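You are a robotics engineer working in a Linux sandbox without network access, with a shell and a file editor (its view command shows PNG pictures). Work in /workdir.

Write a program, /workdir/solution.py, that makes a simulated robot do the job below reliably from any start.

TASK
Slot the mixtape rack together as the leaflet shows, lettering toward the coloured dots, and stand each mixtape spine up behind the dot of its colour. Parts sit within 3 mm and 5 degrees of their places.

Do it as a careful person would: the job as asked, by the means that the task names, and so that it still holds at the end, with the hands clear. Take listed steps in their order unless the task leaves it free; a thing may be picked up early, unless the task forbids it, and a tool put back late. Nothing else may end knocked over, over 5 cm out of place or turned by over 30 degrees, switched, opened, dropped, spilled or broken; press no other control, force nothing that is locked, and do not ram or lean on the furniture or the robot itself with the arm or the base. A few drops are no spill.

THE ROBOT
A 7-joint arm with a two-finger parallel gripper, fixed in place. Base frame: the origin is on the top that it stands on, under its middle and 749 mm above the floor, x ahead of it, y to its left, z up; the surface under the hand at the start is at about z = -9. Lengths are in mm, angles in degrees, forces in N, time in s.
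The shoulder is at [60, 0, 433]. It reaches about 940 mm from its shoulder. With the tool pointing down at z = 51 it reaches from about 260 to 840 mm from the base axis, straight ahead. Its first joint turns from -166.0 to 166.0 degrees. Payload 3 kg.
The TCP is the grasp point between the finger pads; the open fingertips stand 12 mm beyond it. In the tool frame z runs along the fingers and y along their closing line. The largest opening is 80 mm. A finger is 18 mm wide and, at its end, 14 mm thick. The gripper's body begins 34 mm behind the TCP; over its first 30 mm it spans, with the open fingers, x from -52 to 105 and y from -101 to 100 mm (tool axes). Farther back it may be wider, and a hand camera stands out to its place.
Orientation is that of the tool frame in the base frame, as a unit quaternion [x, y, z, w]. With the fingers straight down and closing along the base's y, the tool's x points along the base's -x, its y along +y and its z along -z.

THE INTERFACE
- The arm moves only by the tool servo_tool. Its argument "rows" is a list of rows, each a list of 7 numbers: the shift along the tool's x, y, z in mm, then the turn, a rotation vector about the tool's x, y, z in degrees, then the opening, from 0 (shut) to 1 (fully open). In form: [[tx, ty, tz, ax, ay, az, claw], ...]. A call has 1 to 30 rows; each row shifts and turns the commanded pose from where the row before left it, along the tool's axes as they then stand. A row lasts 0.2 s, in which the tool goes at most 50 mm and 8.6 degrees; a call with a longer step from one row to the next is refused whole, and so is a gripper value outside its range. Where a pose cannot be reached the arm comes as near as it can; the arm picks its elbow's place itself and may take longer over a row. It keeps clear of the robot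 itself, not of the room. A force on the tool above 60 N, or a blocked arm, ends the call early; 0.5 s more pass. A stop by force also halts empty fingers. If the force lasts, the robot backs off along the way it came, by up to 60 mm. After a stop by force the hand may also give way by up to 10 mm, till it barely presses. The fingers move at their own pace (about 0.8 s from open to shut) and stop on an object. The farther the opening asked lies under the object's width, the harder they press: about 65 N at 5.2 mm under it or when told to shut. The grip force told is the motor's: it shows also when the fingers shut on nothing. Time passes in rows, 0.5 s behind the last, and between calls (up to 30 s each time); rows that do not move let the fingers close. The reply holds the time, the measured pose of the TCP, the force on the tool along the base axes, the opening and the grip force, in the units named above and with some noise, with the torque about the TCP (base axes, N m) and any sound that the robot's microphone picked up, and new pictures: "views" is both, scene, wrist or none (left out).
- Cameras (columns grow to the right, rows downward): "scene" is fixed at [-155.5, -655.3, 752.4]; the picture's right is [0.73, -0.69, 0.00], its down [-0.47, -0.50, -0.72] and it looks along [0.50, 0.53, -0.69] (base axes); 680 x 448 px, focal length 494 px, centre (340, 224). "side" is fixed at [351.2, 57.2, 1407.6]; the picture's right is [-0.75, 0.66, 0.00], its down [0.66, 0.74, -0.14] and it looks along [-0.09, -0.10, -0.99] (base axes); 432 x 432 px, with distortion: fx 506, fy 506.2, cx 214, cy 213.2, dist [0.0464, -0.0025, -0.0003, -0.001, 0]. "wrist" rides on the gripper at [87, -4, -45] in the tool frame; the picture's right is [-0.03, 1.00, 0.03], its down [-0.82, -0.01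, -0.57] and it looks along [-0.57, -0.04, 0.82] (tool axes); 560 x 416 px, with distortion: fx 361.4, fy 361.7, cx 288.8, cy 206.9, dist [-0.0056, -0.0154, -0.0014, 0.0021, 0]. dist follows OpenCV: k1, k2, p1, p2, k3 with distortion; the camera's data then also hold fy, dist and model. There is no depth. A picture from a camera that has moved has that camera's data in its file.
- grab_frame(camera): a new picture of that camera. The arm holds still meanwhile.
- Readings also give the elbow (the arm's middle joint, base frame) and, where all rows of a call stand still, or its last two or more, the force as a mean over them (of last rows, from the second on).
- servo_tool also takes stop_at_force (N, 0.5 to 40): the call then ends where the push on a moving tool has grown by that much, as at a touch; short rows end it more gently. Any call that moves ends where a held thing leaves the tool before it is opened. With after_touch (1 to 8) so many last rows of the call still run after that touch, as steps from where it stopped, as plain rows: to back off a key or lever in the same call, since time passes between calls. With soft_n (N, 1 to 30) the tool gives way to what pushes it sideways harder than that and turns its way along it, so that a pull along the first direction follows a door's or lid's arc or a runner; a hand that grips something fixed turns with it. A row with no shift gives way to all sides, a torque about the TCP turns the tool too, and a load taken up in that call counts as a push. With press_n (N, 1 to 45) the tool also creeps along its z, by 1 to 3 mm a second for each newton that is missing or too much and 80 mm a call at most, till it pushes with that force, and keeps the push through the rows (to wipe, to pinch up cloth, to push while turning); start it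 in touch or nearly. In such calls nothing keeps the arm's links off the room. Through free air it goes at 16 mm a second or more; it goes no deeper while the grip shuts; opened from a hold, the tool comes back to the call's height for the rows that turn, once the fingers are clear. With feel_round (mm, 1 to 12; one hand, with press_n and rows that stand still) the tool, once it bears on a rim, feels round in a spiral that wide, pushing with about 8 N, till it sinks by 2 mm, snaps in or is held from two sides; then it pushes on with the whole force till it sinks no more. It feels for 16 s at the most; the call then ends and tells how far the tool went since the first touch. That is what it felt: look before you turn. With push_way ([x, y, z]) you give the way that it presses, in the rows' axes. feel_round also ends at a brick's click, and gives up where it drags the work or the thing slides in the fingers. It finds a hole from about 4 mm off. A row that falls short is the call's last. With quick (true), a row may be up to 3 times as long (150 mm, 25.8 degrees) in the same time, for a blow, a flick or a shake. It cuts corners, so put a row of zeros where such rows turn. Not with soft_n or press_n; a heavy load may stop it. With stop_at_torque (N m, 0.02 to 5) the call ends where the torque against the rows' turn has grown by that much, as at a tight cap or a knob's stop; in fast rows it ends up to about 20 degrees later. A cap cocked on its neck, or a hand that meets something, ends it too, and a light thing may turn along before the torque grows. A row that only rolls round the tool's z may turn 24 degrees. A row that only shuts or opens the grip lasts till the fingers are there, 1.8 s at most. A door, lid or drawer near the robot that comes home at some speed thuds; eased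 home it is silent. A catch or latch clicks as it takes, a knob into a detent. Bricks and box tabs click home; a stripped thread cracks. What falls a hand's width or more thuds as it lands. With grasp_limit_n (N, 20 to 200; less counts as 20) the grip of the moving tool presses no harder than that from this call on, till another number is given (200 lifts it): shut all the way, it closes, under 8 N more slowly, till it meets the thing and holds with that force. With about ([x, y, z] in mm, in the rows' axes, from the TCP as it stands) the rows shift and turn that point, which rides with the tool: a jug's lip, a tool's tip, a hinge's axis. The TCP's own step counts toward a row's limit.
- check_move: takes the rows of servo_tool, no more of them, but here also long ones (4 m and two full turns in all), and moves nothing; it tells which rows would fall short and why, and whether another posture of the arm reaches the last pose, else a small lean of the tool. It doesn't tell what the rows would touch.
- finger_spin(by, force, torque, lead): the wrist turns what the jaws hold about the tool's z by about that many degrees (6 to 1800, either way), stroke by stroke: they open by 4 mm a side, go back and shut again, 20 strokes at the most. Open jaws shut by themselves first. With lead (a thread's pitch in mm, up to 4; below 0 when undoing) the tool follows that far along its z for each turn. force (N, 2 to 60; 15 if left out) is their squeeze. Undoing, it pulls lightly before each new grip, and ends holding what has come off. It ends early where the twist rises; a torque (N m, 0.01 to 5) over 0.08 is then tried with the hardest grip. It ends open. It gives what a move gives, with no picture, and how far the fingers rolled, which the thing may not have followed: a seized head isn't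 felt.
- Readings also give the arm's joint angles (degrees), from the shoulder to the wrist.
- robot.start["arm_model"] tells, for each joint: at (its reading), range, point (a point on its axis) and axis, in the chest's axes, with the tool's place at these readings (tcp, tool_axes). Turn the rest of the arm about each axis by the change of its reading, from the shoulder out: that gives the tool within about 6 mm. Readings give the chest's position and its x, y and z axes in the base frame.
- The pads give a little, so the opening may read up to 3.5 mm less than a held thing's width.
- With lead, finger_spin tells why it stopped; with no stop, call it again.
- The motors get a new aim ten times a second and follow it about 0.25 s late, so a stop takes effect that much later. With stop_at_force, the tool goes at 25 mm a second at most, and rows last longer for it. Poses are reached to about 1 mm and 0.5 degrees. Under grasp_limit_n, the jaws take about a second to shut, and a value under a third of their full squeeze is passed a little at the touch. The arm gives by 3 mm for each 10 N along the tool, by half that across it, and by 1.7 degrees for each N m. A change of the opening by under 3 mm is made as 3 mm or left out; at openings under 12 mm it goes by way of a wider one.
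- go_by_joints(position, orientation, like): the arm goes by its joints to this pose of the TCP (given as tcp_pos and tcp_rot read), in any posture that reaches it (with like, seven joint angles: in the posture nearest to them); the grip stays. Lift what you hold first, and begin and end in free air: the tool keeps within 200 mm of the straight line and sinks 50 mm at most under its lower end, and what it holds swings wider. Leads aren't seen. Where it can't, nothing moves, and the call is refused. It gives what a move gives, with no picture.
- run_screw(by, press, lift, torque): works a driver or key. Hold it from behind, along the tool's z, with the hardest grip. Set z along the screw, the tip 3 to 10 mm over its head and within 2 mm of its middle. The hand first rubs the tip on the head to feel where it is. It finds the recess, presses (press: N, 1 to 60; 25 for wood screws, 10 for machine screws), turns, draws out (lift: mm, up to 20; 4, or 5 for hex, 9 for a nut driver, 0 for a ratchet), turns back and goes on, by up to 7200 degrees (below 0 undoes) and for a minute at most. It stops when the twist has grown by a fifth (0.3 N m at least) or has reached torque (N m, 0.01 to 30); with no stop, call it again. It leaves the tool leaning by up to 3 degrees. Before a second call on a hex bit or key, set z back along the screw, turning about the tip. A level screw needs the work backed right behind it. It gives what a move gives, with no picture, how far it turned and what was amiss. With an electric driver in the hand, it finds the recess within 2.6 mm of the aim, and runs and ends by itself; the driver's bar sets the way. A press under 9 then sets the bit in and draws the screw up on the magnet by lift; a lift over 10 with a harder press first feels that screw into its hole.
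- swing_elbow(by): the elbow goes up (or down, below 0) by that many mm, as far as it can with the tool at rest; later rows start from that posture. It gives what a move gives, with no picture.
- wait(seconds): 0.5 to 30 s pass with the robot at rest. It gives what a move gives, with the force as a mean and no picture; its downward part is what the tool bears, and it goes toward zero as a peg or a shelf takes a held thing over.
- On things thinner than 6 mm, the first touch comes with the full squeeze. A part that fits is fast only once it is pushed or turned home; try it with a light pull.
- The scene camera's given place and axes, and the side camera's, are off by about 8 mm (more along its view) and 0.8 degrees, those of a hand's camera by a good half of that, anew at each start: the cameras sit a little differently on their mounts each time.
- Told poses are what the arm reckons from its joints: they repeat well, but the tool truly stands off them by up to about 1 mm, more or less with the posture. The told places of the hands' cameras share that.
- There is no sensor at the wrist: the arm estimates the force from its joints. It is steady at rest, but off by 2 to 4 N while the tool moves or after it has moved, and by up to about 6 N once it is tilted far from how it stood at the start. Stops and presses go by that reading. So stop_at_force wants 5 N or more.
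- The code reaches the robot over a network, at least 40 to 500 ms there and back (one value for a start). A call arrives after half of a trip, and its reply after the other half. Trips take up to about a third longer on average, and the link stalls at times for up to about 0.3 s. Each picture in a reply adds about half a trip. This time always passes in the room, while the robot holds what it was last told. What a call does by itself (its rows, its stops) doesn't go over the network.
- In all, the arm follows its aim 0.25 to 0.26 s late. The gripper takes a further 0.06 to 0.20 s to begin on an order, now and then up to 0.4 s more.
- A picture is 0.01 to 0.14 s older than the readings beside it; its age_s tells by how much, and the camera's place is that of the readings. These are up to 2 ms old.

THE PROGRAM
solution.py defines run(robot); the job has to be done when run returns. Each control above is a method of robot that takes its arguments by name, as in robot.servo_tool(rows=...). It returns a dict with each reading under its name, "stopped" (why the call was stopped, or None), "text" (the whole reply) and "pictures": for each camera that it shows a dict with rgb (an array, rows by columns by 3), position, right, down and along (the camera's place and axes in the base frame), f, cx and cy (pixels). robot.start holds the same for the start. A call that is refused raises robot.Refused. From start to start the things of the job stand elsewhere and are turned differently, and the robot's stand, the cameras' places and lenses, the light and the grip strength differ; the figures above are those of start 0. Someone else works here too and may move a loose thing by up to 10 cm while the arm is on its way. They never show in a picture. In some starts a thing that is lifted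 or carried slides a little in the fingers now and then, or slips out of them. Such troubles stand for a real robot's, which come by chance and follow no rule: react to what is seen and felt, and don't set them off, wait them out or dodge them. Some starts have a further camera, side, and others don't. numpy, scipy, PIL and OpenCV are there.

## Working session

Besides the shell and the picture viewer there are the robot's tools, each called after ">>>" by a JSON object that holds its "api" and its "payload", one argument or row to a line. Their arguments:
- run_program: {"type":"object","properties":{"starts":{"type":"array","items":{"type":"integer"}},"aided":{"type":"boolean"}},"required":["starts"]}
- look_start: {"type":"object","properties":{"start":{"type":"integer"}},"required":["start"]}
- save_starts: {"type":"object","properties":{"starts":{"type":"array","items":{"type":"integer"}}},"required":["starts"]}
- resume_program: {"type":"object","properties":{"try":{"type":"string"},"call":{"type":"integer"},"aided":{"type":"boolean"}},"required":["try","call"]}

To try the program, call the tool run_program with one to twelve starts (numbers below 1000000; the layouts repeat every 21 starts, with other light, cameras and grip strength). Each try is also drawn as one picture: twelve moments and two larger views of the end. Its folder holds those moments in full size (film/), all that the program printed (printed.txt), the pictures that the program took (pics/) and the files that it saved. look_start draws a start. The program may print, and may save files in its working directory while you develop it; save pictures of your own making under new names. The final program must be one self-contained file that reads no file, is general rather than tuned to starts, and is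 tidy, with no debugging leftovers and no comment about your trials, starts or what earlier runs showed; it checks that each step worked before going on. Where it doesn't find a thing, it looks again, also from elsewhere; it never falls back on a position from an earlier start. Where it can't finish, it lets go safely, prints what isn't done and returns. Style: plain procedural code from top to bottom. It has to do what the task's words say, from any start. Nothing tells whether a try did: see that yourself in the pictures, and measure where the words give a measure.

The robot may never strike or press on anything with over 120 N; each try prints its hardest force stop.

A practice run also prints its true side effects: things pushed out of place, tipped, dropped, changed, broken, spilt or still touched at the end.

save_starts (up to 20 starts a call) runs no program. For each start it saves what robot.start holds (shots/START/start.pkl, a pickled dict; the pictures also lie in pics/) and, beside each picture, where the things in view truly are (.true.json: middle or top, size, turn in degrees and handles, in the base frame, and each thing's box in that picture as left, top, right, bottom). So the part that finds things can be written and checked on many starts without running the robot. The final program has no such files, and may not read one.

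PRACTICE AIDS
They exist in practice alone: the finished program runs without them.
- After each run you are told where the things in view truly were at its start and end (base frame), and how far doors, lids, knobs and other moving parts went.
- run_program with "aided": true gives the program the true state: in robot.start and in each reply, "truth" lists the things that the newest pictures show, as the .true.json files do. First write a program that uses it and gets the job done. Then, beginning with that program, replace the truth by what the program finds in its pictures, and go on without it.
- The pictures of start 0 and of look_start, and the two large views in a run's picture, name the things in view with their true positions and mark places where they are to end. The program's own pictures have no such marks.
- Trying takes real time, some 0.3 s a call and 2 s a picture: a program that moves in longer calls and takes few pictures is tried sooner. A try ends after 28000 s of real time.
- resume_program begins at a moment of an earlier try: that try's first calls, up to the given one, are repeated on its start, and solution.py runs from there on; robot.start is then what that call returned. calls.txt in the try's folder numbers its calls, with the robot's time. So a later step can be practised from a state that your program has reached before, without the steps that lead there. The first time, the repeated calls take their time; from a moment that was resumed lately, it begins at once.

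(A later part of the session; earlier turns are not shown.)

```bash
cd /workdir && cat src/g_survey.py
```

```text
# ---------------------------------------------------------------- looking round

# Views of the kit: the point looked at in the base's frame, the distance, the bearing and the slant.
BASE_VIEWS = [(10, 0, 370, 180, 8), (-10, 0, 350, 0, 12)]
PART_VIEWS = [(0, 270, 340, 0, 12), (0, 230, 360, -90, 22), (0, -210, 340, -90, 22), (0, -300, 340, 0, 12),
              (0, -250, 360, 90, 22), (0, 210, 340, 90, 22)]
ALL_SIDES = (0, 90, 180, -90)


def base_in(world, view, near):
    """The bare base as one picture of the hand camera shows it near a point, or None."""
    scales = world["scale"] * np.array([0.94, 0.98, 1.02, 1.06])
    for likeness, pose, scale in base_candidates(view, near, 400, range(0, 180, 3), scales, 3)[:4]:
        eye = view["camera"][:3, 3]
        base = guess("base", shift(*(pose[:3, 3] - eye) * (world["scale"] / scale - 1)) @ pose, (6, 6, 15, 0.7, 0.7, 2))
        fit(world, [view], [base], reaches=(5, 5, 3, 3, 2, 2))
        log("base_in", round(likeness, 2), round(base["match"], 2), round(base["shown"]), six_of(base["pose"]))  #dev
        if likeness > 0.35 and base["match"] > 0.65 and base["shown"] > 100:
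            return base["pose"]
    return None


def find_base(robot, world):
    """Looks where the fixed cameras suggest the base, and then all round."""
    hints = [base_candidates(view_of(robot.grab_frame(camera=name)["pictures"][name]), (300, 0, 0), 720,
                             range(0, 180, 4), [world["scale"]], 4)[0]
             for name in robot.start["pictures"] if name != "wrist"]
    places = [pose for _, pose, _ in sorted(hints, key=lambda hint: -hint[0])]
    for place in places + [turn(z=angle) @ shift(x=430) for angle in (0, -40, 40, -80, 80)]:
        outward = np.degrees(np.arctan2(place[1, 3], place[0, 3]))
        bearing = heading(place) + 180 * (np.cos(np.radians(heading(place) - outward)) < 0)
        view = look(robot, world, place[:3, 3], 430, bearing, 15)
        pose = base_in(world, view, place[:3, 3]) if view else None
        if pose is not None:
            return pose, view
    raise Trouble("the rack's base is nowhere to be seen")


def patch_colours(world, views, points):
    """The colours at some points, for each picture that shows most of them."""
    seen = [visible(world, view, points, world["things"]) for view in views]
    return [colours_at(view, project(view, points[None, shown]))[0] + 1
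            for view, shown in zip(views, seen) if shown.mean() > 0.6]


def ring_colour(world, views, base, bay, radius):
    """The colour on a circle round the middle of a bay's dot."""
    angles = np.arange(12) * np.pi / 6
    ring = np.c_[DOT_X + radius * np.cos(angles), bay + radius * np.sin(angles), np.full(12, BASE_TOP)]
    return typical(patch_colours(world, views, moved(base, ring * world["scale"])))


def typical(patches):
    """The usual colour of a patch, from those pictures in which glare washes it out least."""
    colours = sorted((np.median(patch, 0) for patch in patches), key=lambda colour: -np.ptp(np.log(colour)))
    return np.median(colours[:2], 0) if colours else np.ones(3)


def dottiness(world, views, base):
    return np.median([np.ptp(np.log(ring_colour(world, views, base, bay, 2) / ring_colour(world, views, base, bay, 7.5)))
                      for bay in BAYS])


def views_of(robot, world, frame, plan):
    views = [look(robot, world, moved(frame, [(x, y, 30)])[0], distance, heading(frame) + bearing, slant)
             for x, y, distance, bearing, slant in plan]
    return [view for view in views if view]


def calibrated(world, views, scale):
    """Copies of the world and the views with base, scale and camera mount fitted, beginning with a guess of the scale."""
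    world, views = dict(world, scale=scale), [dict(view) for view in views]
    base, hits = guess("base", world["kit"], BASE_SPREAD), []
    for number, view in enumerate(views):
        pose = base_in(world, view, world["kit"][:3, 3])
        if pose is not None:
            alone = guess("base", pose @ turn(z=180 * (apart(pose, world["kit"])[1] > 90)), BASE_SPREAD)
            hits += [(number, 0, dict(hit, thing=base)) for _, _, hit in all_hits(world, [view], [alone], [], 2)]
    for reach in (100, 10, 2):
        adjust(world, views, [base], hits, reach, True)
    fit(world, views, [base], reaches=(4, 2.5, 2), calibrate=True)
    log("calibrated", scale, round(world["scale"], 3), round(base["pose"][2, 3], 1), round(base["match"], 3))  #dev
    return dict(world, base=base, things=[base], level=base["pose"][2, 3]), views


def measure_base(robot, world):
    """Finds the base and its front, and measures on it the kit's scale and how the hand camera truly sits."""
    pose, view = find_base(robot, world)
    pose = max((pose, pose @ turn(z=180)), key=lambda way_round: dottiness(world, [view], way_round))
    kit = shift(*pose[:3, 3]) @ turn(z=heading(pose))
    world.update(kit=kit, floor=kit[2, 3] + 125)
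    views = [view] + views_of(robot, world, kit, BASE_VIEWS)
    best, views = max((calibrated(world, views, scale) for scale in np.arange(0.91, 1.04, 0.02)),
                      key=lambda trial: trial[0]["base"]["match"])
    if len(views) < 2 or best["base"]["match"] < 0.7:
        raise Trouble("the pictures of the base don't agree")
    world.update(best, floor=best["level"] + 125)
    return views


def feel_level(robot, world, views):
    """Touches a rib of the base, which gives its height more surely than the pictures do, and fits the camera to that."""
    base = world["base"]
    find_parts(world, views, 0.55)
    world.update(floor=world["level"], headroom=TRAVEL_HEIGHT)
    rib = base["pose"] @ shift(0, BAYS[3] / 2 * world["scale"], RIB_TOP * world["scale"])
    error = press(robot, world, base, rib, 8, 26)
    log("level", world["level"], "touch", error)  #dev
    world["mount"] = shift(*np.mean([view["tool"][2, :3] for view in views], 0) * error) @ world["mount"]
    for view in views:
        view.update(slack=np.eye(4), camera=view["tool"] @ world["mount"])
    base.update(guess("base", raised(base["pose"], error), (8, 8, 0.3, 0.1, 0.1, 3)))
    fit(world, views, [base], reaches=(7, 5, 3, 5, 3, 2, 2), calibrate=True)
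    world.update(things=[base], level=base["pose"][2, 3])


def survey(robot, world):
    """Finds the base, the parts and the colours of the mixtapes and the dots."""
    views = measure_base(robot, world)
    base, clearest = world["base"], world["base"]["match"]
    views += views_of(robot, world, base["pose"], PART_VIEWS)
    fit(world, views, [base], reaches=(6, 4, 2.5, 2), calibrate=True)
    world["level"] = base["pose"][2, 3]
    feel_level(robot, world, views)
    if base["match"] < clearest - 0.07:
        raise Trouble("the pictures of the base don't agree with what was felt")
    world["good match"] = 0.86 * base["match"]
    for least in (world["good match"], 0.7):
        find_parts(world, views, least)
        fit(world, views, world["things"], reaches=(3, 2, 2), calibrate=True)
    world.update(kit=base["pose"], level=base["pose"][2, 3], floor=base["pose"][2, 3])
    log("mount", six_of(inverse(world["told_mount"]) @ world["mount"]), round(world["scale"], 3), six_of(base["pose"]), [round(float(t["match"]), 2) for t in world["things"]])  #dev
    read_tapes(world, views)
    read_dots(robot, world, views)
    dump(world, views)  #dev


def read_dots(robot, world, views):
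    """Takes the dots' colours. In full light two may look alike; they are looked at from all sides, so the hand shades them."""
    base = world["base"]["pose"]
    for count, (slant, bearing) in enumerate(itertools.product((35, 12, 50), (180, 0, 90, -90, 135, -45, 45, -135))):
        world["dots"] = tints([ring_colour(world, views, base, bay, 1.2) for bay in BAYS])
        unlike, pair = min((np.linalg.norm(world["dots"][a] - world["dots"][b]), (a, b))
                           for a, b in itertools.combinations(range(len(BAYS)), 2))
        log("dots", unlike, pair)  #dev
        if unlike > 0.25:
            break
        x, y = np.array([DOT_X, BAYS[pair[count % 2]]]) * world["scale"]
        views += views_of(robot, world, base, [(x, y, 160, bearing, slant)])


def forget(world, thing):
    world["things"] = [other for other in world["things"] if other is not thing]


def rack_shape(world):
    """The base with all that is set in it, as one shape."""
    back = inverse(placed(world, world["base"], None))
    return shape([dict(part, frame=back @ placed(world, thing, None) @ part["frame"]) for thing in world["things"]
                  if thing is world["base"] or thing.get("job") for part in thing["form"]["prisms"]])


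def refit(world, views, thing, spread, nudges=(), least=0.6, enough=0):
    """Measures a thing afresh where it is believed to be and, if it matches poorly, at places nudged from there.

    Tells whether it was found, or None if the pictures don't show enough of it. What is set in the base goes with it.
    """
    whole = thing is world["base"]
    rides = [other is thing or bool(whole and other.get("job")) for other in world["things"]]
    others = [other for other, along in zip(world["things"], rides) if not along]
    form, pivot = rack_shape(world) if whole else thing["form"], guess(thing["kind"], thing["pose"], 0, thing["held"])["pivot"]
    best = None
    for nudge in [np.eye(4), *nudges]:
        trial = dict(guess(thing["kind"], thing["pose"] @ pivot @ nudge @ inverse(pivot), spread, thing["held"]), form=form)
        fit(world, [dict(view) for view in views], [trial], others, (12, 8, 5, 3, 2) if thing["held"] else (7, 4, 3, 2, 2))
        trial["evidence"] = trial["shown"] * (trial["match"] - 0.5)
        if best is None or trial["evidence"] > best["evidence"] + 0.04 * best["shown"] + 0.7:
            best = trial
        if trial["shown"] < 2 or (trial is best and trial["match"] > 0.87 and (thing["held"] or np.allclose(nudge, np.eye(4)))):
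            break
    log("  refit", thing["kind"], "held" * thing["held"], six_of(inverse(thing["pose"] @ pivot) @ best["pose"] @ pivot), round(best["match"], 2), round(best["shown"]))  #dev
    if best["match"] < least or best["shown"] < enough:
        return None if best["shown"] < max(enough, 15) else False
    change = best["pose"] @ inverse(thing["pose"])
    for other in itertools.compress(world["things"], rides):
        other["pose"] = change @ other["pose"]
    return True


def find_rack(world, views):
    """Measures the base, with all that is set in it, and searches round its place if it matches poorly there."""
    base = world["base"]
    if refit(world, views, base, RACK_SPREAD, AROUND, 0.77) is not False:
        return
    trace(views)
    form = rack_shape(world)
    points, tangents = moved(placed(world, base, None), form["points"][::16]), form["tangents"][::16] @ base["pose"][:3, :3].T
    seen = [visible(world, view, points, [dict(base, form=form)]) for view in views]
    shifts = np.array([shift(x, y) for x, y in itertools.product(range(-114, 115, 3), repeat=2) if np.hypot(x, y) < 115])
    found = []
    for angle in np.arange(-30, 31, 1.5):
        changes = base["pose"] @ shifts @ turn(z=angle) @ inverse(base["pose"])
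        likeness = sum(support(view, changes, points[some], tangents[some])[0].sum(1) for view, some in zip(views, seen))
        found.append((likeness.max(), shifts[likeness.argmax()] @ turn(z=angle)))
    nudges = [nudge for _, nudge in sorted(found, key=lambda entry: -entry[0])[:4]]
    if not refit(world, views, base, RACK_SPREAD, nudges, 0.5):
        raise Trouble("the rack can't be found again")


def still_standing(world, views, part, least):
    """Like `refit`, for a part that stood in its holder and may have been knocked aslant."""
    found = refit(world, views, part, STANDING_SPREAD[part["kind"]], AROUND[:4], least, 30)
    if found is False and refit(world, views, part, FALLEN_SPREAD, LEANS, least, 60):
        part["fallen"] = tilt(part["pose"]) > 3
        return True
    return found or refit(world, views, part, STANDING_SPREAD[part["kind"]], AROUND[:4], 0.66, 30)


def take_stock(world, views, least):
    """Brings what is known about the rack and the loose parts into line with new pictures."""
    find_rack(world, views)
    for part in world["things"][1:]:
        if part.get("job"):
            found = part["kind"] != "tape" or refit(world, views, part, SEATED_SPREAD["tape"], least=0.45)
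        elif part.get("fallen"):
            found = refit(world, views, part, FALLEN_SPREAD, LEANS, least - 0.03, 30)
        else:
            found = still_standing(world, views, part, least)
        if found is False:
            forget(world, part)
    find_parts(world, views, least, 50)
    read_tapes(world, views)


def read_tapes(world, views):
    """Adds to what is known of each mixtape's colour, from the rims of its spine and ends."""
    along, rim = np.linspace(-0.47, 0.47, 24), (-0.35, 0.35)
    patches = [(along, rim, [1]), ([-0.5], rim, 0.6 + along / 2), ([0.5], rim, 0.6 + along / 2)]
    for tape in parts_of(world, "tape"):
        for patch in patches + [(along, [side], [0.92]) for side in (-0.5, 0.5) if tape.get("fallen")]:
            tape["colours"] = tape.get("colours", []) + patch_colours(world, views, face_points(world, tape, *patch))


def right_way_up(world, views, tape):
    """A mixtape that has fallen, with its frame set so that z points away from its label and to its spine."""
    turned = dict(tape, pose=tape["pose"] @ shift(z=size_of(world, "tape")[2]) @ turn(y=180))
    return max((tape, turned), key=lambda one: max(lettering(world, views, one, side) or 0 for side in (-1, 1))
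               + 0.3 * one["pose"][2, 2] ** 3)


def look_round(robot, world, point, bearings, least):
    """Looks at the place under a point from several sides, for parts that have been moved or have fallen."""
    frame = shift(*point[:2], world["level"]) @ turn(z=heading(world["kit"]))
    views = views_of(robot, world, frame, [(0, 0, 370, bearing, 22) for bearing in bearings])
    if views:
        take_stock(world, views, least)
        for kind in COUNT:
            while len(views) > 2 and missing(world, kind) and (part := find_fallen(world, views, kind, point, least - 0.03)):
                world["things"].append(right_way_up(world, views, part) if kind == "tape" else part)
                read_tapes(world, views)


def face_points(world, part, xs, ys, zs):
    """A grid on a part, given in shares of its length, thickness and height."""
    return moved(part["pose"], np.array(list(itertools.product(xs, ys, zs))) * size_of(world, part["kind"]))


def tints(colours):
    """Hue and saturation, freed of the light's own colour, as points whose distance tells how unlike they are."""
    palest = min(colours, key=lambda colour: np.ptp(np.log(colour)))
    colours = np.array(colours) / (palest if np.ptp(np.log(palest)) < 0.2 else 1)
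    red, green, blue = colours.T / colours.max(1)
    points = np.c_[red - (green + blue) / 2, (green - blue) * 0.866]
    saturation = np.linalg.norm(points, axis=1, keepdims=True)
    return np.c_[points / (saturation + 0.07), 0.7 * saturation]


def lettering(world, views, part, side):
    """How much writing the pictures show on one face of the sign or on a mixtape's label; None if they don't show it."""
    reach, height = (0.28, 0.78) if part["kind"] == "sign" else (0.1, 0.27)
    points = face_points(world, part, np.linspace(-reach, reach, 90), [side / 2], height + np.array([-0.06, 0, 0.06]))
    facing = [view for view in views if unit(view["camera"][:3, 3] - points.mean(0)) @ part["pose"][:3, 1] * side > 0.12]
    contrasts = [abs(np.diff(np.log(patch[:, 0] + 25))).mean() for patch in patch_colours(world, facing, points)]
    return np.median(contrasts) if contrasts else None
```

```bash
cd /workdir && cat src/a_head.py src/b_shapes.py src/d_find.py
```

```text
"""Slots the mixtape rack together and stands each mixtape behind the dot of its colour.

Lengths are in mm and angles in degrees. A pose is a 4 x 4 matrix. A part's own frame has its origin in
the middle of its lower edge, x along it, y through its thickness and z up. The base has its dots at -x.
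"""
import itertools

import cv2
import numpy as np
from scipy.optimize import linear_sum_assignment
from scipy.sparse.csgraph import dijkstra
from scipy.spatial import cKDTree
from scipy.spatial.transform import Rotation


# ---------------------------------------------------------------- poses

def shift(x=0.0, y=0.0, z=0.0):
    pose = np.eye(4)
    pose[:3, 3] = x, y, z
    return pose


def turn(x=0.0, y=0.0, z=0.0):
    pose = np.eye(4)
    pose[:3, :3] = Rotation.from_rotvec([x, y, z], degrees=True).as_matrix()
    return pose


def pose_of(six):
    return shift(*six[:3]) @ turn(*six[3:])


def six_of(pose):
    return np.r_[pose[:3, 3], Rotation.from_matrix(pose[:3, :3]).as_rotvec(degrees=True)]


def inverse(pose):
    return np.linalg.inv(pose)


def moved(pose, points):
    return np.asarray(points, float) @ np.swapaxes(pose[..., :3, :3], -1, -2) + pose[..., None, :3, 3]


def apart(a, b):
    """Distance and angle between two poses."""
    six = six_of(inverse(a) @ b)
    return np.linalg.norm(six[:3]), np.linalg.norm(six[3:])


def heading(pose):
    return np.degrees(np.arctan2(pose[1, 0], pose[0, 0]))


def unit(vectors):
    return vectors / np.maximum(np.linalg.norm(vectors, axis=-1, keepdims=True), 1e-9)


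# ---------------------------------------------------------------- the kit's shapes, up to a scale that is measured

SLOTS = (168.25, 56.1, -56.1, -168.25)
BAYS = tuple(middle + step for middle in (112.17, 0, -112.17) for step in (35, 0, -35))
BASE_TOP, RIB_TOP, DOT_X, NOTCH_X = 21, 33, -71, 61.1
SEAT_Z = {"divider": 5, "sign": 29.7, "rail": 29.7, "tape": BASE_TOP}
UPRIGHT = turn(x=90)
ACROSS = turn(z=90) @ turn(x=90)


def prism(frame, half, *loops):
    """Outlines in a frame's xy plane, drawn out by `half` to both sides."""
    loops = [np.array(loop, float) for loop in loops]
    return {"frame": frame, "half": half, "from": np.concatenate(loops),
            "to": np.concatenate([np.roll(loop, -1, 0) for loop in loops])}


def rectangle(x0, x1, y0, y1):
    return [(x0, y0), (x1, y0), (x1, y1), (x0, y1)]


def mirrored(half_outline):
    return half_outline + [(-x, y) for x, y in reversed(half_outline)]


def notch(middle, half, mouth, floor, bevel=2.5):
    """A notch with a bevelled mouth, as a piece of an outline that runs towards +x."""
    lip = mouth + np.sign(floor - mouth) * bevel
    return [(middle - half - bevel, mouth), (middle - half, lip), (middle - half, floor),
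            (middle + half, floor), (middle + half, lip), (middle + half + bevel, mouth)]


def shape(prisms):
    """Prisms, their bounds, and points spread over their edges."""
    starts, ends = [], []
    for part in prisms:
        a, b = ([moved(part["frame"], np.c_[corners, np.full(len(corners), side * part["half"])]) for side in (-1, 1)]
                for corners in (part["from"], part["to"]))
        starts += [a[0], a[1], a[0]]
        ends += [b[0], b[1], a[1]]
    starts, spans = np.concatenate(starts), np.concatenate(ends) - np.concatenate(starts)
    lengths = np.linalg.norm(spans, axis=1)
    counts = np.where(lengths < 3, 0, np.maximum(3, lengths // 3)).astype(int)
    edge = np.repeat(np.arange(len(counts)), counts)
    along = np.concatenate([np.arange(1, n + 1) / (n + 1) for n in counts])
    return {"prisms": prisms, "points": starts[edge] + spans[edge] * along[:, None], "tangents": unit(spans)[edge],
            "edge": edge, "weights": counts[edge] ** -0.5, "half": np.ptp(starts, axis=0) / 2}


def base_shape():
    plate = prism(shift(z=BASE_TOP / 2), BASE_TOP / 2, rectangle(-79.9, 79.9, -185, 185),
                  *[rectangle(-35.45, 35.45, y - 4.3, y + 4.3) for y in SLOTS])
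    ribs = [((a + b) / 2, 8.25, 6) for a, b in zip(BAYS, BAYS[1:]) if a - b < 36]
    ribs += [(y + side * 8.8, 3, 0.7) for y in SLOTS for side in (-1, 1) if abs(y + side) < SLOTS[0]]
    return shape([plate] + [prism(shift(y=y) @ ACROSS, 40.1, mirrored([(foot, BASE_TOP), (top, RIB_TOP)]))
                            for y, foot, top in ribs])


def divider_shape():
    outline = [(33.5, 0), (35, 1.5), (35, 16), (78, 16), (78, 61)] + notch(NOTCH_X, 3.45, 61, 42.8)[::-1]
    return shape([prism(UPRIGHT, 4, mirrored(outline))])


def board_shape(height):
    notches = notch(SLOTS[1], 4.6, 0, 18.2) + notch(SLOTS[0], 4.6, 0, 18.2)
    return shape([prism(UPRIGHT, 3, mirrored(notches + [(185, 0), (185, height - 4), (181, height)]))])


SHAPES = {"base": base_shape(), "divider": divider_shape(), "sign": board_shape(100), "rail": board_shape(36),
          "tape": shape([prism(UPRIGHT, 8.45, rectangle(-54.45, 54.45, 0, 70))])}


# ---------------------------------------------------------------- finding things

COUNT = {"divider": len(SLOTS), "sign": 1, "rail": 1, "tape": len(BAYS)}
STANDING_SPREAD = {kind: (6, 6, 0.7, 0.15 if kind == "tape" else 2, 0.3, 3) for kind in COUNT}
SEATED_SPREAD = {kind: (2, 1, 0.3, 0.7, 0.3, 1) if kind == "tape" else (2, 2, 2, 2, 1.5, 1.5) for kind in COUNT}
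FALLEN_SPREAD = (6, 6, 6, 6, 6, 6)
BASE_SPREAD = (20, 20, 40, 0.15, 0.15, 3)
RACK_SPREAD = (2, 2, 0.7, 0.1, 0.1, 0.7)
LEAFLET_END = -165


def flat_picture(view, frame, xs, ys):
    """The picture as it lies on a grid in a frame's xy plane, and where the picture covers that grid."""
    spots = project(view, moved(frame, np.stack([*np.meshgrid(xs, ys), np.zeros((len(ys), len(xs)))], -1)))
    return colours_at(view, spots), in_picture(view, spots)


def base_pattern(scale, step):
    """The base from above: light wood with dark ribs, on a darker ground."""
    x, y = np.meshgrid(np.arange(-96, 96) + 0.5, np.arange(-204, 204) + 0.5)
    x, y = abs(x) / scale, y / scale
    rib = (x < 40) & (abs(y) < 172) & (abs(y[..., None] - np.array(BAYS)).min(-1) > 9)
    pattern = np.where((x < 80) & (abs(y) < 185), np.where(rib, 0.3, 1.0), 0.45).astype(np.float32)
    return cv2.resize(pattern, None, fx=1 / step, fy=1 / step, interpolation=cv2.INTER_AREA)


def base_candidates(view, middle, radius, headings, scales, step):
    """Poses round `middle` at which the picture looks like the base, as (likeness, pose, scale), the best first."""
    grid = np.arange(-radius, radius, step) + step / 2
    patterns = [base_pattern(scale, step) for scale in scales]
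    found = []
    for angle in headings:
        frame = shift(*middle) @ turn(z=angle)
        colours, covered = flat_picture(view, frame @ shift(z=BASE_TOP + 3), grid, grid)
        wood = np.sqrt(np.maximum(colours @ np.float32([1, 0.5, -0.7]), 0))
        wood[~covered] = wood[covered].mean() if covered.any() else 0
        wood[::2, ::2] += 1
        for scale, pattern in zip(scales, patterns):
            _, likeness, _, corner = cv2.minMaxLoc(cv2.matchTemplate(wood, pattern, cv2.TM_CCOEFF_NORMED))
            place = np.add(corner, np.divide(pattern.shape[::-1], 2)) * step - radius
            found.append((likeness, frame @ shift(*place), scale))
    return sorted(found, key=lambda entry: -entry[0])


def trace(views):
    """Adds to each view its straight lines and, for each of twelve directions, a map of where edges run that way."""
    for view in [view for view in views if "edges" not in view]:
        bright = 16 * np.sqrt(view["image"])
        dx, dy = (cv2.Sobel(cv2.GaussianBlur(bright, (0, 0), 0.6), cv2.CV_32F, *order) for order in ((1, 0), (0, 1)))
        floor = 6 + 1.5 * np.median(np.hypot(dx, dy).max(2))
        edges = cv2.Canny(np.int16(8 * dx), np.int16(8 * dy), 8 * floor, 12 * floor, L2gradient=True) > 0
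        doubled = np.angle(((dx + 1j * dy) ** 2).sum(2))
        maps = []
        for direction in range(12):
            fitting = edges & (np.cos(doubled + np.pi - direction * np.pi / 6) > 0.8)
            near = np.exp(-(cv2.distanceTransform(np.uint8(~fitting), cv2.DIST_L2, 3) / 1.8) ** 2)
            maps.append(near - cv2.blur(near, (41, 41)))
        lines = [cv2.createLineSegmentDetector().detect(np.uint8(np.minimum(bright[..., k], 255)))[0] for k in range(3)]
        lines = [found.reshape(-1, 2, 2) for found in lines if found is not None]
        view.update(edges=np.array(maps), lines=np.concatenate([np.zeros((1, 2, 2))] + lines))


def support(view, poses, points, tangents):
    """How well edges in a picture bear out these points at each of the poses, and which lie in the picture."""
    spots = project(view, moved(poses, points))
    steps = project(view, moved(poses, points + tangents)) - spots
    inside = in_picture(view, spots)
    direction = np.round(np.arctan2(steps[..., 1], steps[..., 0]) * 12 / np.pi).astype(int) % 12
    spots = np.round(spots * inside[..., None]).astype(int)
    return view["edges"][direction, spots[..., 1], spots[..., 0]] * inside, inside


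def top_lines(world, views, kind):
    """Poses, right but for a shift along the part, that put a part's top edge on a line which the pictures agree on."""
    length, thickness, height = size_of(world, kind)
    ends = np.concatenate([on_level(view, view["lines"], world["level"] + height).reshape(-1, 2, 3) for view in views])
    ends = np.concatenate([ends, ends[:, ::-1]])
    spans = np.linalg.norm(ends[:, 1] - ends[:, 0], axis=1)
    usable = (spans > 35) & (spans < length + 25)
    ends, spans = ends[usable], spans[usable]
    poses = np.tile(np.eye(4), (len(ends), 1, 1))
    poses[:, :3, :3] = about(2, np.arctan2(*(ends[:, 1] - ends[:, 0]).T[1::-1]))
    poses[:, :3, 3] = ends.mean(1)
    poses = poses @ shift(0, thickness / 2, -height)
    points = np.array([(x, y, height) for x in np.linspace(-40, 40, 11) for y in (-thickness / 2, thickness / 2)])
    good, inside = np.sum([support(view, poses, points, [1, 0, 0]) for view in views], (0, 3))
    chosen = []
    for number in np.argsort(-good / (inside + 20) * spans ** 0.1):
        near = [six_of(inverse(poses[other]) @ poses[number]) for other in chosen
                if np.linalg.norm(poses[other, :2, 3] - poses[number, :2, 3]) < length / 3]
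        if not any(abs(six[1]) < 2 and abs((six[5] + 90) % 180 - 90) < 2 for six in near):
            chosen.append(number)
        if len(chosen) == 20 + 3 * COUNT[kind]:
            break
    return [(poses[number], abs(length - spans[number]) / 2 + 6) for number in chosen]


def few_points(world, kind, count):
    """About so many of the points on a part's edges, and the edges' directions there."""
    form = SHAPES[kind]
    index = np.flatnonzero(np.diff(np.floor(np.cumsum(form["weights"]) * count / form["weights"].sum()), prepend=0))
    return form["points"][index] * world["scale"], form["tangents"][index]


def part_candidates(world, views, kind):
    """Places at which a part of this kind seems to stand, as (likeness, part)."""
    form, found = SHAPES[kind], []
    points, tangents = few_points(world, kind, 1.5 * form["weights"].sum())
    for pose, play in top_lines(world, views, kind):
        poses = pose @ np.array([shift(x=x) for x in np.arange(-play, play, 1.5)])
        good = inside = np.zeros(len(poses))
        for view in views:
            seen = ~blocked(form["prisms"][0], placed(world, {"pose": pose}, view), view["camera"][:3, 3], moved(pose, points))
            more_good, more_inside = support(view, poses, points[seen], tangents[seen])
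            good, inside = good + more_good.sum(1), inside + more_inside.sum(1)
        likeness = good / (inside + len(points) / 2)
        found.append((likeness.max(), guess(kind, poses[likeness.argmax()], STANDING_SPREAD[kind])))
    return found


def could_be_there(world, part, beyond):
    """Whether a part is at most so far beyond the tray, and not where the leaflet with its drawings leans."""
    x, y, z = (inverse(world["kit"]) @ bounds(world, part)[0])[:3, 3]
    return abs(x) < 165 + beyond and abs(y) < 410 + beyond and not (x > 185 and y > LEAFLET_END and z > 12)


def find_parts(world, views, least, enough=30):
    """Adds to the known things those of the missing parts that the pictures show standing."""
    trace(views)
    found = [entry for kind in COUNT if missing(world, kind) for entry in part_candidates(world, views, kind)
             if could_be_there(world, entry[1], 110)]
    for likeness, part in sorted(found, key=lambda entry: -entry[0]):
        others = [bounds(world, thing) for thing in world["things"] if not thing["held"]]
        if likeness > 0.12 and missing(world, part["kind"]) and box_gap([np.eye(4)], [bounds(world, part)], others)[0] > 3:
            fit(world, views, [part], world["things"], reaches=(4, 2.5, 2))
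            log("cand", part["kind"], round(likeness, 2), round(part["match"], 2), round(part["shown"]), six_of(part["pose"]))  #dev
            if part["match"] > least and part["shown"] > enough:
                world["things"].append(part)


def lines_in_space(world, views, middle):
    """Straight edges near a point on which the pictures agree and which belong to no known thing, as pairs of ends."""
    sights = [rays(view, view["lines"][np.linalg.norm(np.diff(view["lines"], axis=1)[:, 0], axis=1) > 22]).reshape(-1, 2, 3)
              for view in views]
    found = [np.zeros((0, 2, 3))]
    for (one, ways), (other, others) in itertools.permutations(zip(views, sights), 2):
        eye, other_eye = one["camera"][:3, 3], other["camera"][:3, 3]
        planes = unit(np.cross(others[:, 0], others[:, 1]))
        depths = (planes @ (other_eye - eye))[:, None] / (np.einsum("nkc,mc->nmk", ways, planes) + 1e-9)
        ends = eye + ways[:, None] * depths[..., None]
        near = np.all((abs(ends - [*middle[:2], world["level"] + 75]) < [230, 230, 95]), (2, 3))
        ends, others = ends[near], others[near.nonzero()[1]]
        seen = unit(ends - other_eye)
        off = np.minimum(*(np.linalg.norm(seen - others[:, order], axis=2).sum(1) for order in ([0, 1], [1, 0])))
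        found.append(ends[off < 0.7 * np.linalg.norm(seen[:, 0] - seen[:, 1], axis=1)])
    ends = np.concatenate(found)
    spans = ends[:, 1] - ends[:, 0]
    points = ends[:, :1] + spans[:, None] * np.linspace(0.08, 0.92, 10)[:, None]
    good, inside = np.sum([support(view, np.eye(4), points, unit(spans)[:, None]) for view in views], (0, 3))
    known = cKDTree(np.concatenate([moved(placed(world, thing, None), thing["form"]["points"]) for thing in world["things"]]))
    merit = (good - 12) / (inside + 10) * np.linalg.norm(spans, axis=1) ** 0.3 * (np.median(known.query(points)[0], 1) > 2.5)
    chosen = []
    while len(chosen) < 120 and merit.max(initial=0) > 0:
        best = merit.argmax()
        chosen.append(ends[best])
        beside = np.linalg.norm(np.cross(ends - ends[best, 0], unit(spans[best])), axis=2).max(1)
        merit[(beside < 4) & (np.linalg.norm((ends - ends[best]).mean(1), axis=1) < 25)] = 0
    return chosen


def poses_along(world, kind, ends):
    """Poses that put one of a part's long edges on a line in space, from either end, turned any way about that line."""
    outline, length = SHAPES[kind]["prisms"][0], np.linalg.norm(ends[1] - ends[0])
    line = shift(*ends.mean(0))
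    line[:3, :3] = Rotation.align_vectors([ends[1] - ends[0]], [[1, 0, 0]])[0].as_matrix()
    rolls = line @ np.array([turn(z=flip) @ turn(x=roll) for flip in (0, 180) for roll in range(0, 360, 4)])
    poses = [np.zeros((0, 4, 4))]
    for start, end in zip(outline["from"] * world["scale"], outline["to"] * world["scale"]):
        spare = np.linalg.norm(end - start) - length
        if np.linalg.norm(end - start) > 30 and spare > -15:
            edge = (outline["frame"] @ shift(*(start + end) / 2, outline["half"] * world["scale"])
                    @ turn(z=np.degrees(np.arctan2(*(end - start)[::-1]))))
            poses += [rolls @ shift(x=x) @ inverse(edge) for x in ((1 - spare / 2, spare / 2 - 1) if abs(spare) > 6 else (0,))]
    return np.concatenate(poses)


def find_fallen(world, views, kind, middle, least):
    """A part of this kind that the pictures show lying anyhow near a point, or None."""
    points, tangents = few_points(world, kind, 40)
    found = []
    for ends in lines_in_space(world, views, middle):
        poses = poses_along(world, kind, ends)
        poses = poses[moved(poses, points)[..., 2].min(1) > world["level"] - 20]
        if len(poses):
            good, inside = np.sum([support(view, poses, points, tangents) for view in views], (0, 3))
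            likeness = good / (inside + len(points))
            found.append((likeness.max(), guess(kind, poses[likeness.argmax()], FALLEN_SPREAD)))
    others = [bounds(world, thing) for thing in world["things"] if thing["kind"] == "tape"] + STAND
    parts = [part for _, part in sorted(found, key=lambda entry: -entry[0])
             if could_be_there(world, part, 300) and box_gap([np.eye(4)], [bounds(world, part)], others)[0] > -6][:10]
    for part in parts:
        fit(world, [dict(view) for view in views], [part], world["things"], reaches=(8, 5, 3, 2, 2))
        log("cand fallen", kind, round(part["match"], 2), round(part["shown"]), bounds(world, part)[0][:3, 3], tilt(part["pose"]))  #dev
    known = [bounds(world, thing)[0] for thing in parts_of(world, kind)]
    parts = [part for part in parts if all(apart(bounds(world, part)[0], pose)[0] > 10 for pose in known)]
    best = max(parts, key=lambda part: part["shown"] * (part["match"] - 0.55), default=None)
    if best and best["match"] > least and best["shown"] > 20:
        return dict(best, fallen=True)
    return None


def parts_of(world, kind):
    return [thing for thing in world["things"] if thing["kind"] == kind]


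def missing(world, kind):
    return COUNT[kind] - len(parts_of(world, kind))
```

```bash
cd /workdir && sed -n 920,1070p runs/034_start112/log.txt | cut -c1-150; cat tmp/ff.py; cat tmp/ov.py
```

```text
FINAL [0.7 0.7 0.6 1.0 0.5 1.1 1.0 0.8 1.1 1.5 0.7 0.5 0.4]
 snap 222 t 2183.1
 snap 223 t 2186.4
 snap 224 t 2191.9
  refit base  [0.0 0.2 -0.2 0.0 -0.1 0.0] 0.92 1613
  refit tape  [-0.2 0.2 -0.1 0.2 0.2 -0.0] 0.98 66
  refit tape  [-0.1 -0.2 -0.2 -0.2 0.0 0.1] 0.95 75
  refit tape  [-0.1 0.2 -0.2 0.1 0.1 -0.0] 0.97 68
  refit tape  [0.3 0.0 -0.2 0.0 0.0 -0.2] 0.9 61
  refit tape  [-0.2 -0.1 -0.1 -0.1 0.1 -0.0] 0.93 78
  refit tape  [-0.0 0.2 -0.1 0.2 -0.0 0.1] 0.96 72
  refit tape  [0.1 -0.1 -0.2 -0.3 -0.0 -0.0] 0.99 81
  refit tape  [0.2 0.6 0.2 1.0 0.1 -0.3] 0.92 33
cand tape 0.16 0.72 41 [148.9 -64.0 7.7 0.2 -0.1 81.2]
cand tape 0.15 0.48 28 [295.6 -14.9 8.1 -0.0 -0.0 -8.6]
cand fallen tape 0.53 40 [232.6 -146.9 23.7] 19.555
cand fallen tape 0.89 41 [524.2 -177.4 23.3] 145.199
cand fallen tape 0.75 49 [123.9 -77.4 16.5] 118.933
cand fallen tape 0.42 70 [114.4 -185.5 88.9] 24.133
cand fallen tape 0.53 76 [191.2 -160.7 114.9] 29.987
cand fallen tape 0.57 27 [207.7 -317.9 22.5] 17.905
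cand fallen tape 0.71 90 [279.6 -234.2 115.0] 109.798
cand fallen tape 0.0 0 [309.9 -97.1 2.3] 85.979
cand fallen tape 0.68 26 [224.3 -211.7 21.9] 162.95
cand fallen tape 0.58 15 [340.3 -21.8 64.0] 90.918
 snap 225 t 2200.0
 snap 226 t 2202.6
 snap 227 t 2206.8
  refit base  [-0.3 -1.7 -0.7 0.2 0.0 -0.1] 0.9 537
  refit tape  [0.0 0.0 0.0 0.0 -0.0 -0.0] 0.0 0
  refit tape  [-0.1 -0.1 -0.0 0.7 -0.0 -0.0] 0.99 46
  refit tape  [0.0 0.0 0.0 -0.0 -0.0 0.0] 0.0 0
  refit tape  [-0.1 0.4 -0.1 -0.3 -0.1 0.2] 0.98 64
  refit tape  [0.0 0.0 0.0 0.0 0.0 -0.0] 0.0 0
  refit tape  [0.0 0.0 0.0 0.0 0.0 0.0] 0.0 0
  refit tape  [0.0 -0.0 0.0 -0.0 0.0 0.0] 0.0 0
  refit tape  [0.0 0.0 0.0 -0.0 0.0 -0.0] 0.0 0
cand tape 0.22 0.53 90 [353.5 217.1 7.5 0.1 -0.2 171.3]
cand tape 0.16 0.44 87 [305.3 224.5 7.6 -0.0 -0.2 171.3]
cand tape 0.14 0.43 78 [354.4 233.3 8.0 -0.0 -0.2 -8.8]
cand tape 0.13 0.54 74 [489.4 -66.0 7.6 0.0 -0.3 82.8]
cand tape 0.13 0.45 75 [160.4 30.5 8.0 0.3 0.2 -91.1]
cand tape 0.12 0.33 97 [249.5 210.1 7.5 -0.0 -0.3 -8.6]
cand tape 0.12 0.35 81 [271.8 246.0 8.0 0.0 -0.0 -8.8]
cand fallen tape 0.88 93 [335.3 67.9 15.1] 90.585
cand fallen tape 0.88 93 [335.3 67.9 15.0] 90.567
cand fallen tape 0.79 104 [328.4 22.5 21.3] 74.3
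cand fallen tape 0.64 59 [356.8 246.7 -4.2] 77.826
cand fallen tape 0.59 82 [448.7 185.0 -2.4] 85.233
cand fallen tape 0.86 99 [342.3 113.0 15.5] 90.528
cand fallen tape 0.73 62 [406.6 239.9 -3.2] 104.077
cand fallen tape 0.64 78 [399.8 192.6 -9.8] 90.032
cand fallen tape 0.74 98 [327.4 18.1 23.5] 125.186
cand fallen tape 0.71 78 [256.5 260.9 3.7] 73.264
 snap 228 t 2216.6
 snap 229 t 2220.7
 snap 230 t 2222.6
 snap 231 t 2228.7
  refit tape  [0.5 1.0 -0.6 0.3 0.0 -0.2] 0.72 145
TROUBLE the mixtape for dot 3 it is not where it was [340.6 75.8 193.6 -74.5 -146.0 -16.6]
 snap 232 t 2234.2
 snap 233 t 2236.5
 snap 234 t 2240.2
 snap 235 t 2247.2
  refit base  [-0.4 0.2 -0.8 0.3 0.0 0.1] 0.9 573
  refit tape  [0.0 0.0 0.0 -0.0 -0.0 -0.0] 0.0 0
  refit tape  [-0.4 -0.2 0.0 0.4 -0.1 -0.1] 0.99 42
  refit tape  [0.0 0.0 0.0 -0.0 -0.0 0.0] 0.0 0
  refit tape  [0.4 -0.0 -0.2 -0.5 -0.1 0.0] 0.98 59
  refit tape  [0.0 0.0 0.0 -0.0 -0.0 -0.0] 0.0 0
  refit tape  [0.0 0.0 0.0 0.0 0.0 -0.0] 0.0 0
  refit tape  [0.0 0.0 0.0 0.0 0.0 0.0] 0.0 0
  refit tape  [0.0 0.0 0.0 -0.0 0.0 -0.0] 0.0 0
cand tape 0.18 0.57 102 [191.5 185.1 7.4 -0.0 0.3 -98.9]
cand tape 0.17 0.58 102 [191.2 185.1 7.4 -0.4 0.2 -98.9]
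cand tape 0.15 0.55 46 [140.3 145.6 7.7 -0.0 0.0 87.3]
cand tape 0.14 0.51 62 [206.3 285.6 7.5 -0.2 0.3 81.5]
cand tape 0.14 0.52 121 [353.3 219.3 8.5 -0.4 -0.1 -8.7]
cand tape 0.13 0.4 60 [137.8 133.3 8.2 0.0 -0.0 -9.1]
cand tape 0.13 0.58 82 [481.9 -57.2 9.2 0.5 0.6 81.7]
cand tape 0.13 0.43 97 [179.6 187.8 8.1 -0.0 -0.0 81.3]
cand tape 0.13 0.59 117 [343.6 131.1 8.0 -0.3 -0.2 -8.7]
cand tape 0.13 0.41 90 [162.8 92.3 8.0 0.1 -0.1 81.2]
cand tape 0.12 0.4 89 [177.6 187.4 8.2 -0.0 0.1 81.3]
cand fallen tape 0.76 138 [327.6 22.9 20.3] 71.95
cand fallen tape 0.7 91 [408.3 239.6 -4.6] 103.235
cand fallen tape 0.56 118 [344.3 179.7 -7.7] 95.933
cand fallen tape 0.64 75 [406.6 239.0 -0.4] 111.374
cand fallen tape 0.65 102 [405.1 239.2 0.8] 105.694
cand fallen tape 0.71 102 [405.7 239.7 -0.9] 102.906
cand fallen tape 0.55 116 [301.1 215.8 32.3] 19.071
cand fallen tape 0.7 94 [256.4 261.6 3.8] 115.075
cand fallen tape 0.59 96 [257.4 260.5 4.8] 112.192
cand fallen tape 0.56 92 [163.6 187.6 10.3] 106.377
UNKNOWN yellow mixtape [316.0, -525.0, 40.0] 171.0 0 [7.0, 74.0]
 snap 236 t 2257.9
 snap 237 t 2261.3
 snap 238 t 2266.8
  refit base  [0.6 2.0 1.2 -0.4 -0.0 0.0] 0.89 1595
  refit tape  [-0.0 0.4 0.1 0.1 0.1 -0.0] 0.98 66
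  refit tape  [0.5 0.6 -0.1 -1.0 0.1 0.1] 0.96 69
  refit tape  [0.0 0.5 -0.1 0.1 -0.0 -0.0] 0.98 67
  refit tape  [-0.1 -0.5 -0.1 0.8 -0.0 -0.4] 0.92 59
  refit tape  [-0.0 0.4 -0.0 0.2 0.1 0.0] 0.93 78
  refit tape  [0.1 0.3 0.0 0.0 0.0 -0.0] 0.95 70
  refit tape  [0.1 0.5 0.1 0.2 0.0 -0.0] 0.99 81
  refit tape  [0.3 0.3 0.2 0.2 -0.2 0.3] 0.92 33
cand tape 0.15 0.44 29 [295.6 -14.5 7.8 0.0 -0.0 -8.6]
cand tape 0.12 0.39 26 [294.4 -9.6 7.9 0.0 0.0 -8.7]
cand fallen tape 0.71 45 [545.9 -196.4 15.3] 90.039
cand fallen tape 0.64 44 [211.7 -288.7 22.6] 18.162
cand fallen tape 0.64 76 [276.2 -233.4 105.8] 108.98
cand fallen tape 0.66 62 [409.9 -153.7 55.2] 85.15
cand fallen tape 0.44 69 [114.2 -185.3 89.0] 156.026
cand fallen tape 0.54 59 [165.4 -204.2 170.4] 89.883
cand fallen tape 0.52 41 [494.9 18.4 61.6] 153.335
cand fallen tape 0.62 70 [387.4 -141.7 159.8] 55.115
cand fallen tape 0.45 70 [215.2 -291.5 80.4] 150.808
cand fallen tape 0.54 83 [212.4 -204.7 87.9] 11.55
 snap 239 t 2275.1
 snap 240 t 2277.7
 snap 241 t 2281.9
  refit base  [0.0 -2.1 -0.7 0.2 0.0 -0.0] 0.9 537
  refit tape  [0.0 0.0 0.0 -0.0 0.0 -0.0] 0.0 0
  refit tape  [-0.0 -0.1 0.0 0.8 0.0 -0.1] 0.98 47
  refit tape  [0.0 0.0 0.0 0.0 -0.0 0.0] 0.0 0
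  refit tape  [-0.2 0.3 -0.0 -0.4 0.0 0.4] 0.97 65
  refit tape  [0.0 0.0 0.0 0.0 -0.0 0.0] 0.0 0
  refit tape  [0.0 0.0 0.0 -0.0 -0.0 -0.0] 0.0 0
  refit tape  [0.0 0.0 0.0 -0.0 0.0 -0.0] 0.0 0
  refit tape  [0.0 0.0 0.0 -0.0 -0.0 0.0] 0.0 0
cand tape 0.15 0.5 98 [345.7 180.1 8.7 -0.1 -0.5 -8.8]
cand fallen tape 0.59 82 [353.2 227.0 21.8] 174.405
cand fallen tape 0.71 58 [155.6 139.3 18.1] 121.383
cand fallen tape 0.77 93 [335.7 68.7 11.2] 96.747
cand fallen tape 0.53 65 [431.8 191.1 52.7] 88.313
cand fallen tape 0.8 106 [341.8 113.1 21.3] 121.611
cand fallen tape 0.56 84 [350.6 203.1 -6.4] 88.973
cand fallen tape 0.64 56 [357.0 247.6 -4.4] 80.377
cand fallen tape 0.55 95 [347.2 178.6 -0.1] 102.245
cand fallen tape 0.61 83 [253.1 241.0 26.7] 173.053
cand fallen tape 0.45 53 [457.6 209.7 105.5] 31.517
 snap 242 t 2291.2
 snap 243 t 2293.9
 snap 244 t 2297.3
 snap 245 t 2303.4
  refit tape  [0.1 3.6 0.1 1.8 -0.4 0.4] 0.62 145
TROUBLE the mixtape for dot 3 it is not where it was [346.6 120.6 199.5 -74.7 -146.0 -16.3]
 snap 246 t 2308.8
 snap 247 t 2311.1
 snap 248 t 2314.3
exec(open('tmp/dev.py').read())
d,a,b=sys.argv[1:4];S=snaps(sorted(glob.glob('runs/*'+d+'/snaps.pkl'))[-1][:-10]);views=[snapview(S,k-1)[1] for k in range(int(a),int(b)+1)];w=S[int(b)-1][0]
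pt=np.mean([on_level(v,[[280,208]],w['level']+30)[0] for v in views],0);print(pt)
globals()['views_of']=lambda *a:views
t0=time.time();look_round(None,w,pt,(),w['good match']);print(time.time()-t0,[(t['kind'],bounds(w,t)[0][:3,3].round(),round(tilt(t['pose']))) for t in w['things'] if t.get('fallen')],{k:missing(w,k) for k in COUNT})
mont([draw(w,v,w['things']) for v in views],'tmp/m.png',2,.45)
for t in w['things']:
    if t.get('fallen') and (p:=righting_stroke(w,t)): print(p,[(round(c[0],1),six_of(inverse(w['kit'])@c[1]).round()) for c in sorted(pressing_poses(w,t,shift(*p[0]),6,p[1]),key=lambda c:c[0])[:2]])
exec(open('tmp/dev.py').read())
ims=[]
for a in sys.argv[3:]:
    d,ks=a.split(':');S=snaps(sorted(glob.glob('runs/*'+d+'/snaps.pkl'))[-1][:-10])
    for k in ks.split(','):
        k=int(k);w,v=snapview(S,k-1 if k>0 else k);ims.append(draw(w,v,w['things']))
mont(ims,'tmp/m.png',int(sys.argv[1]),float(sys.argv[2])/2)
```

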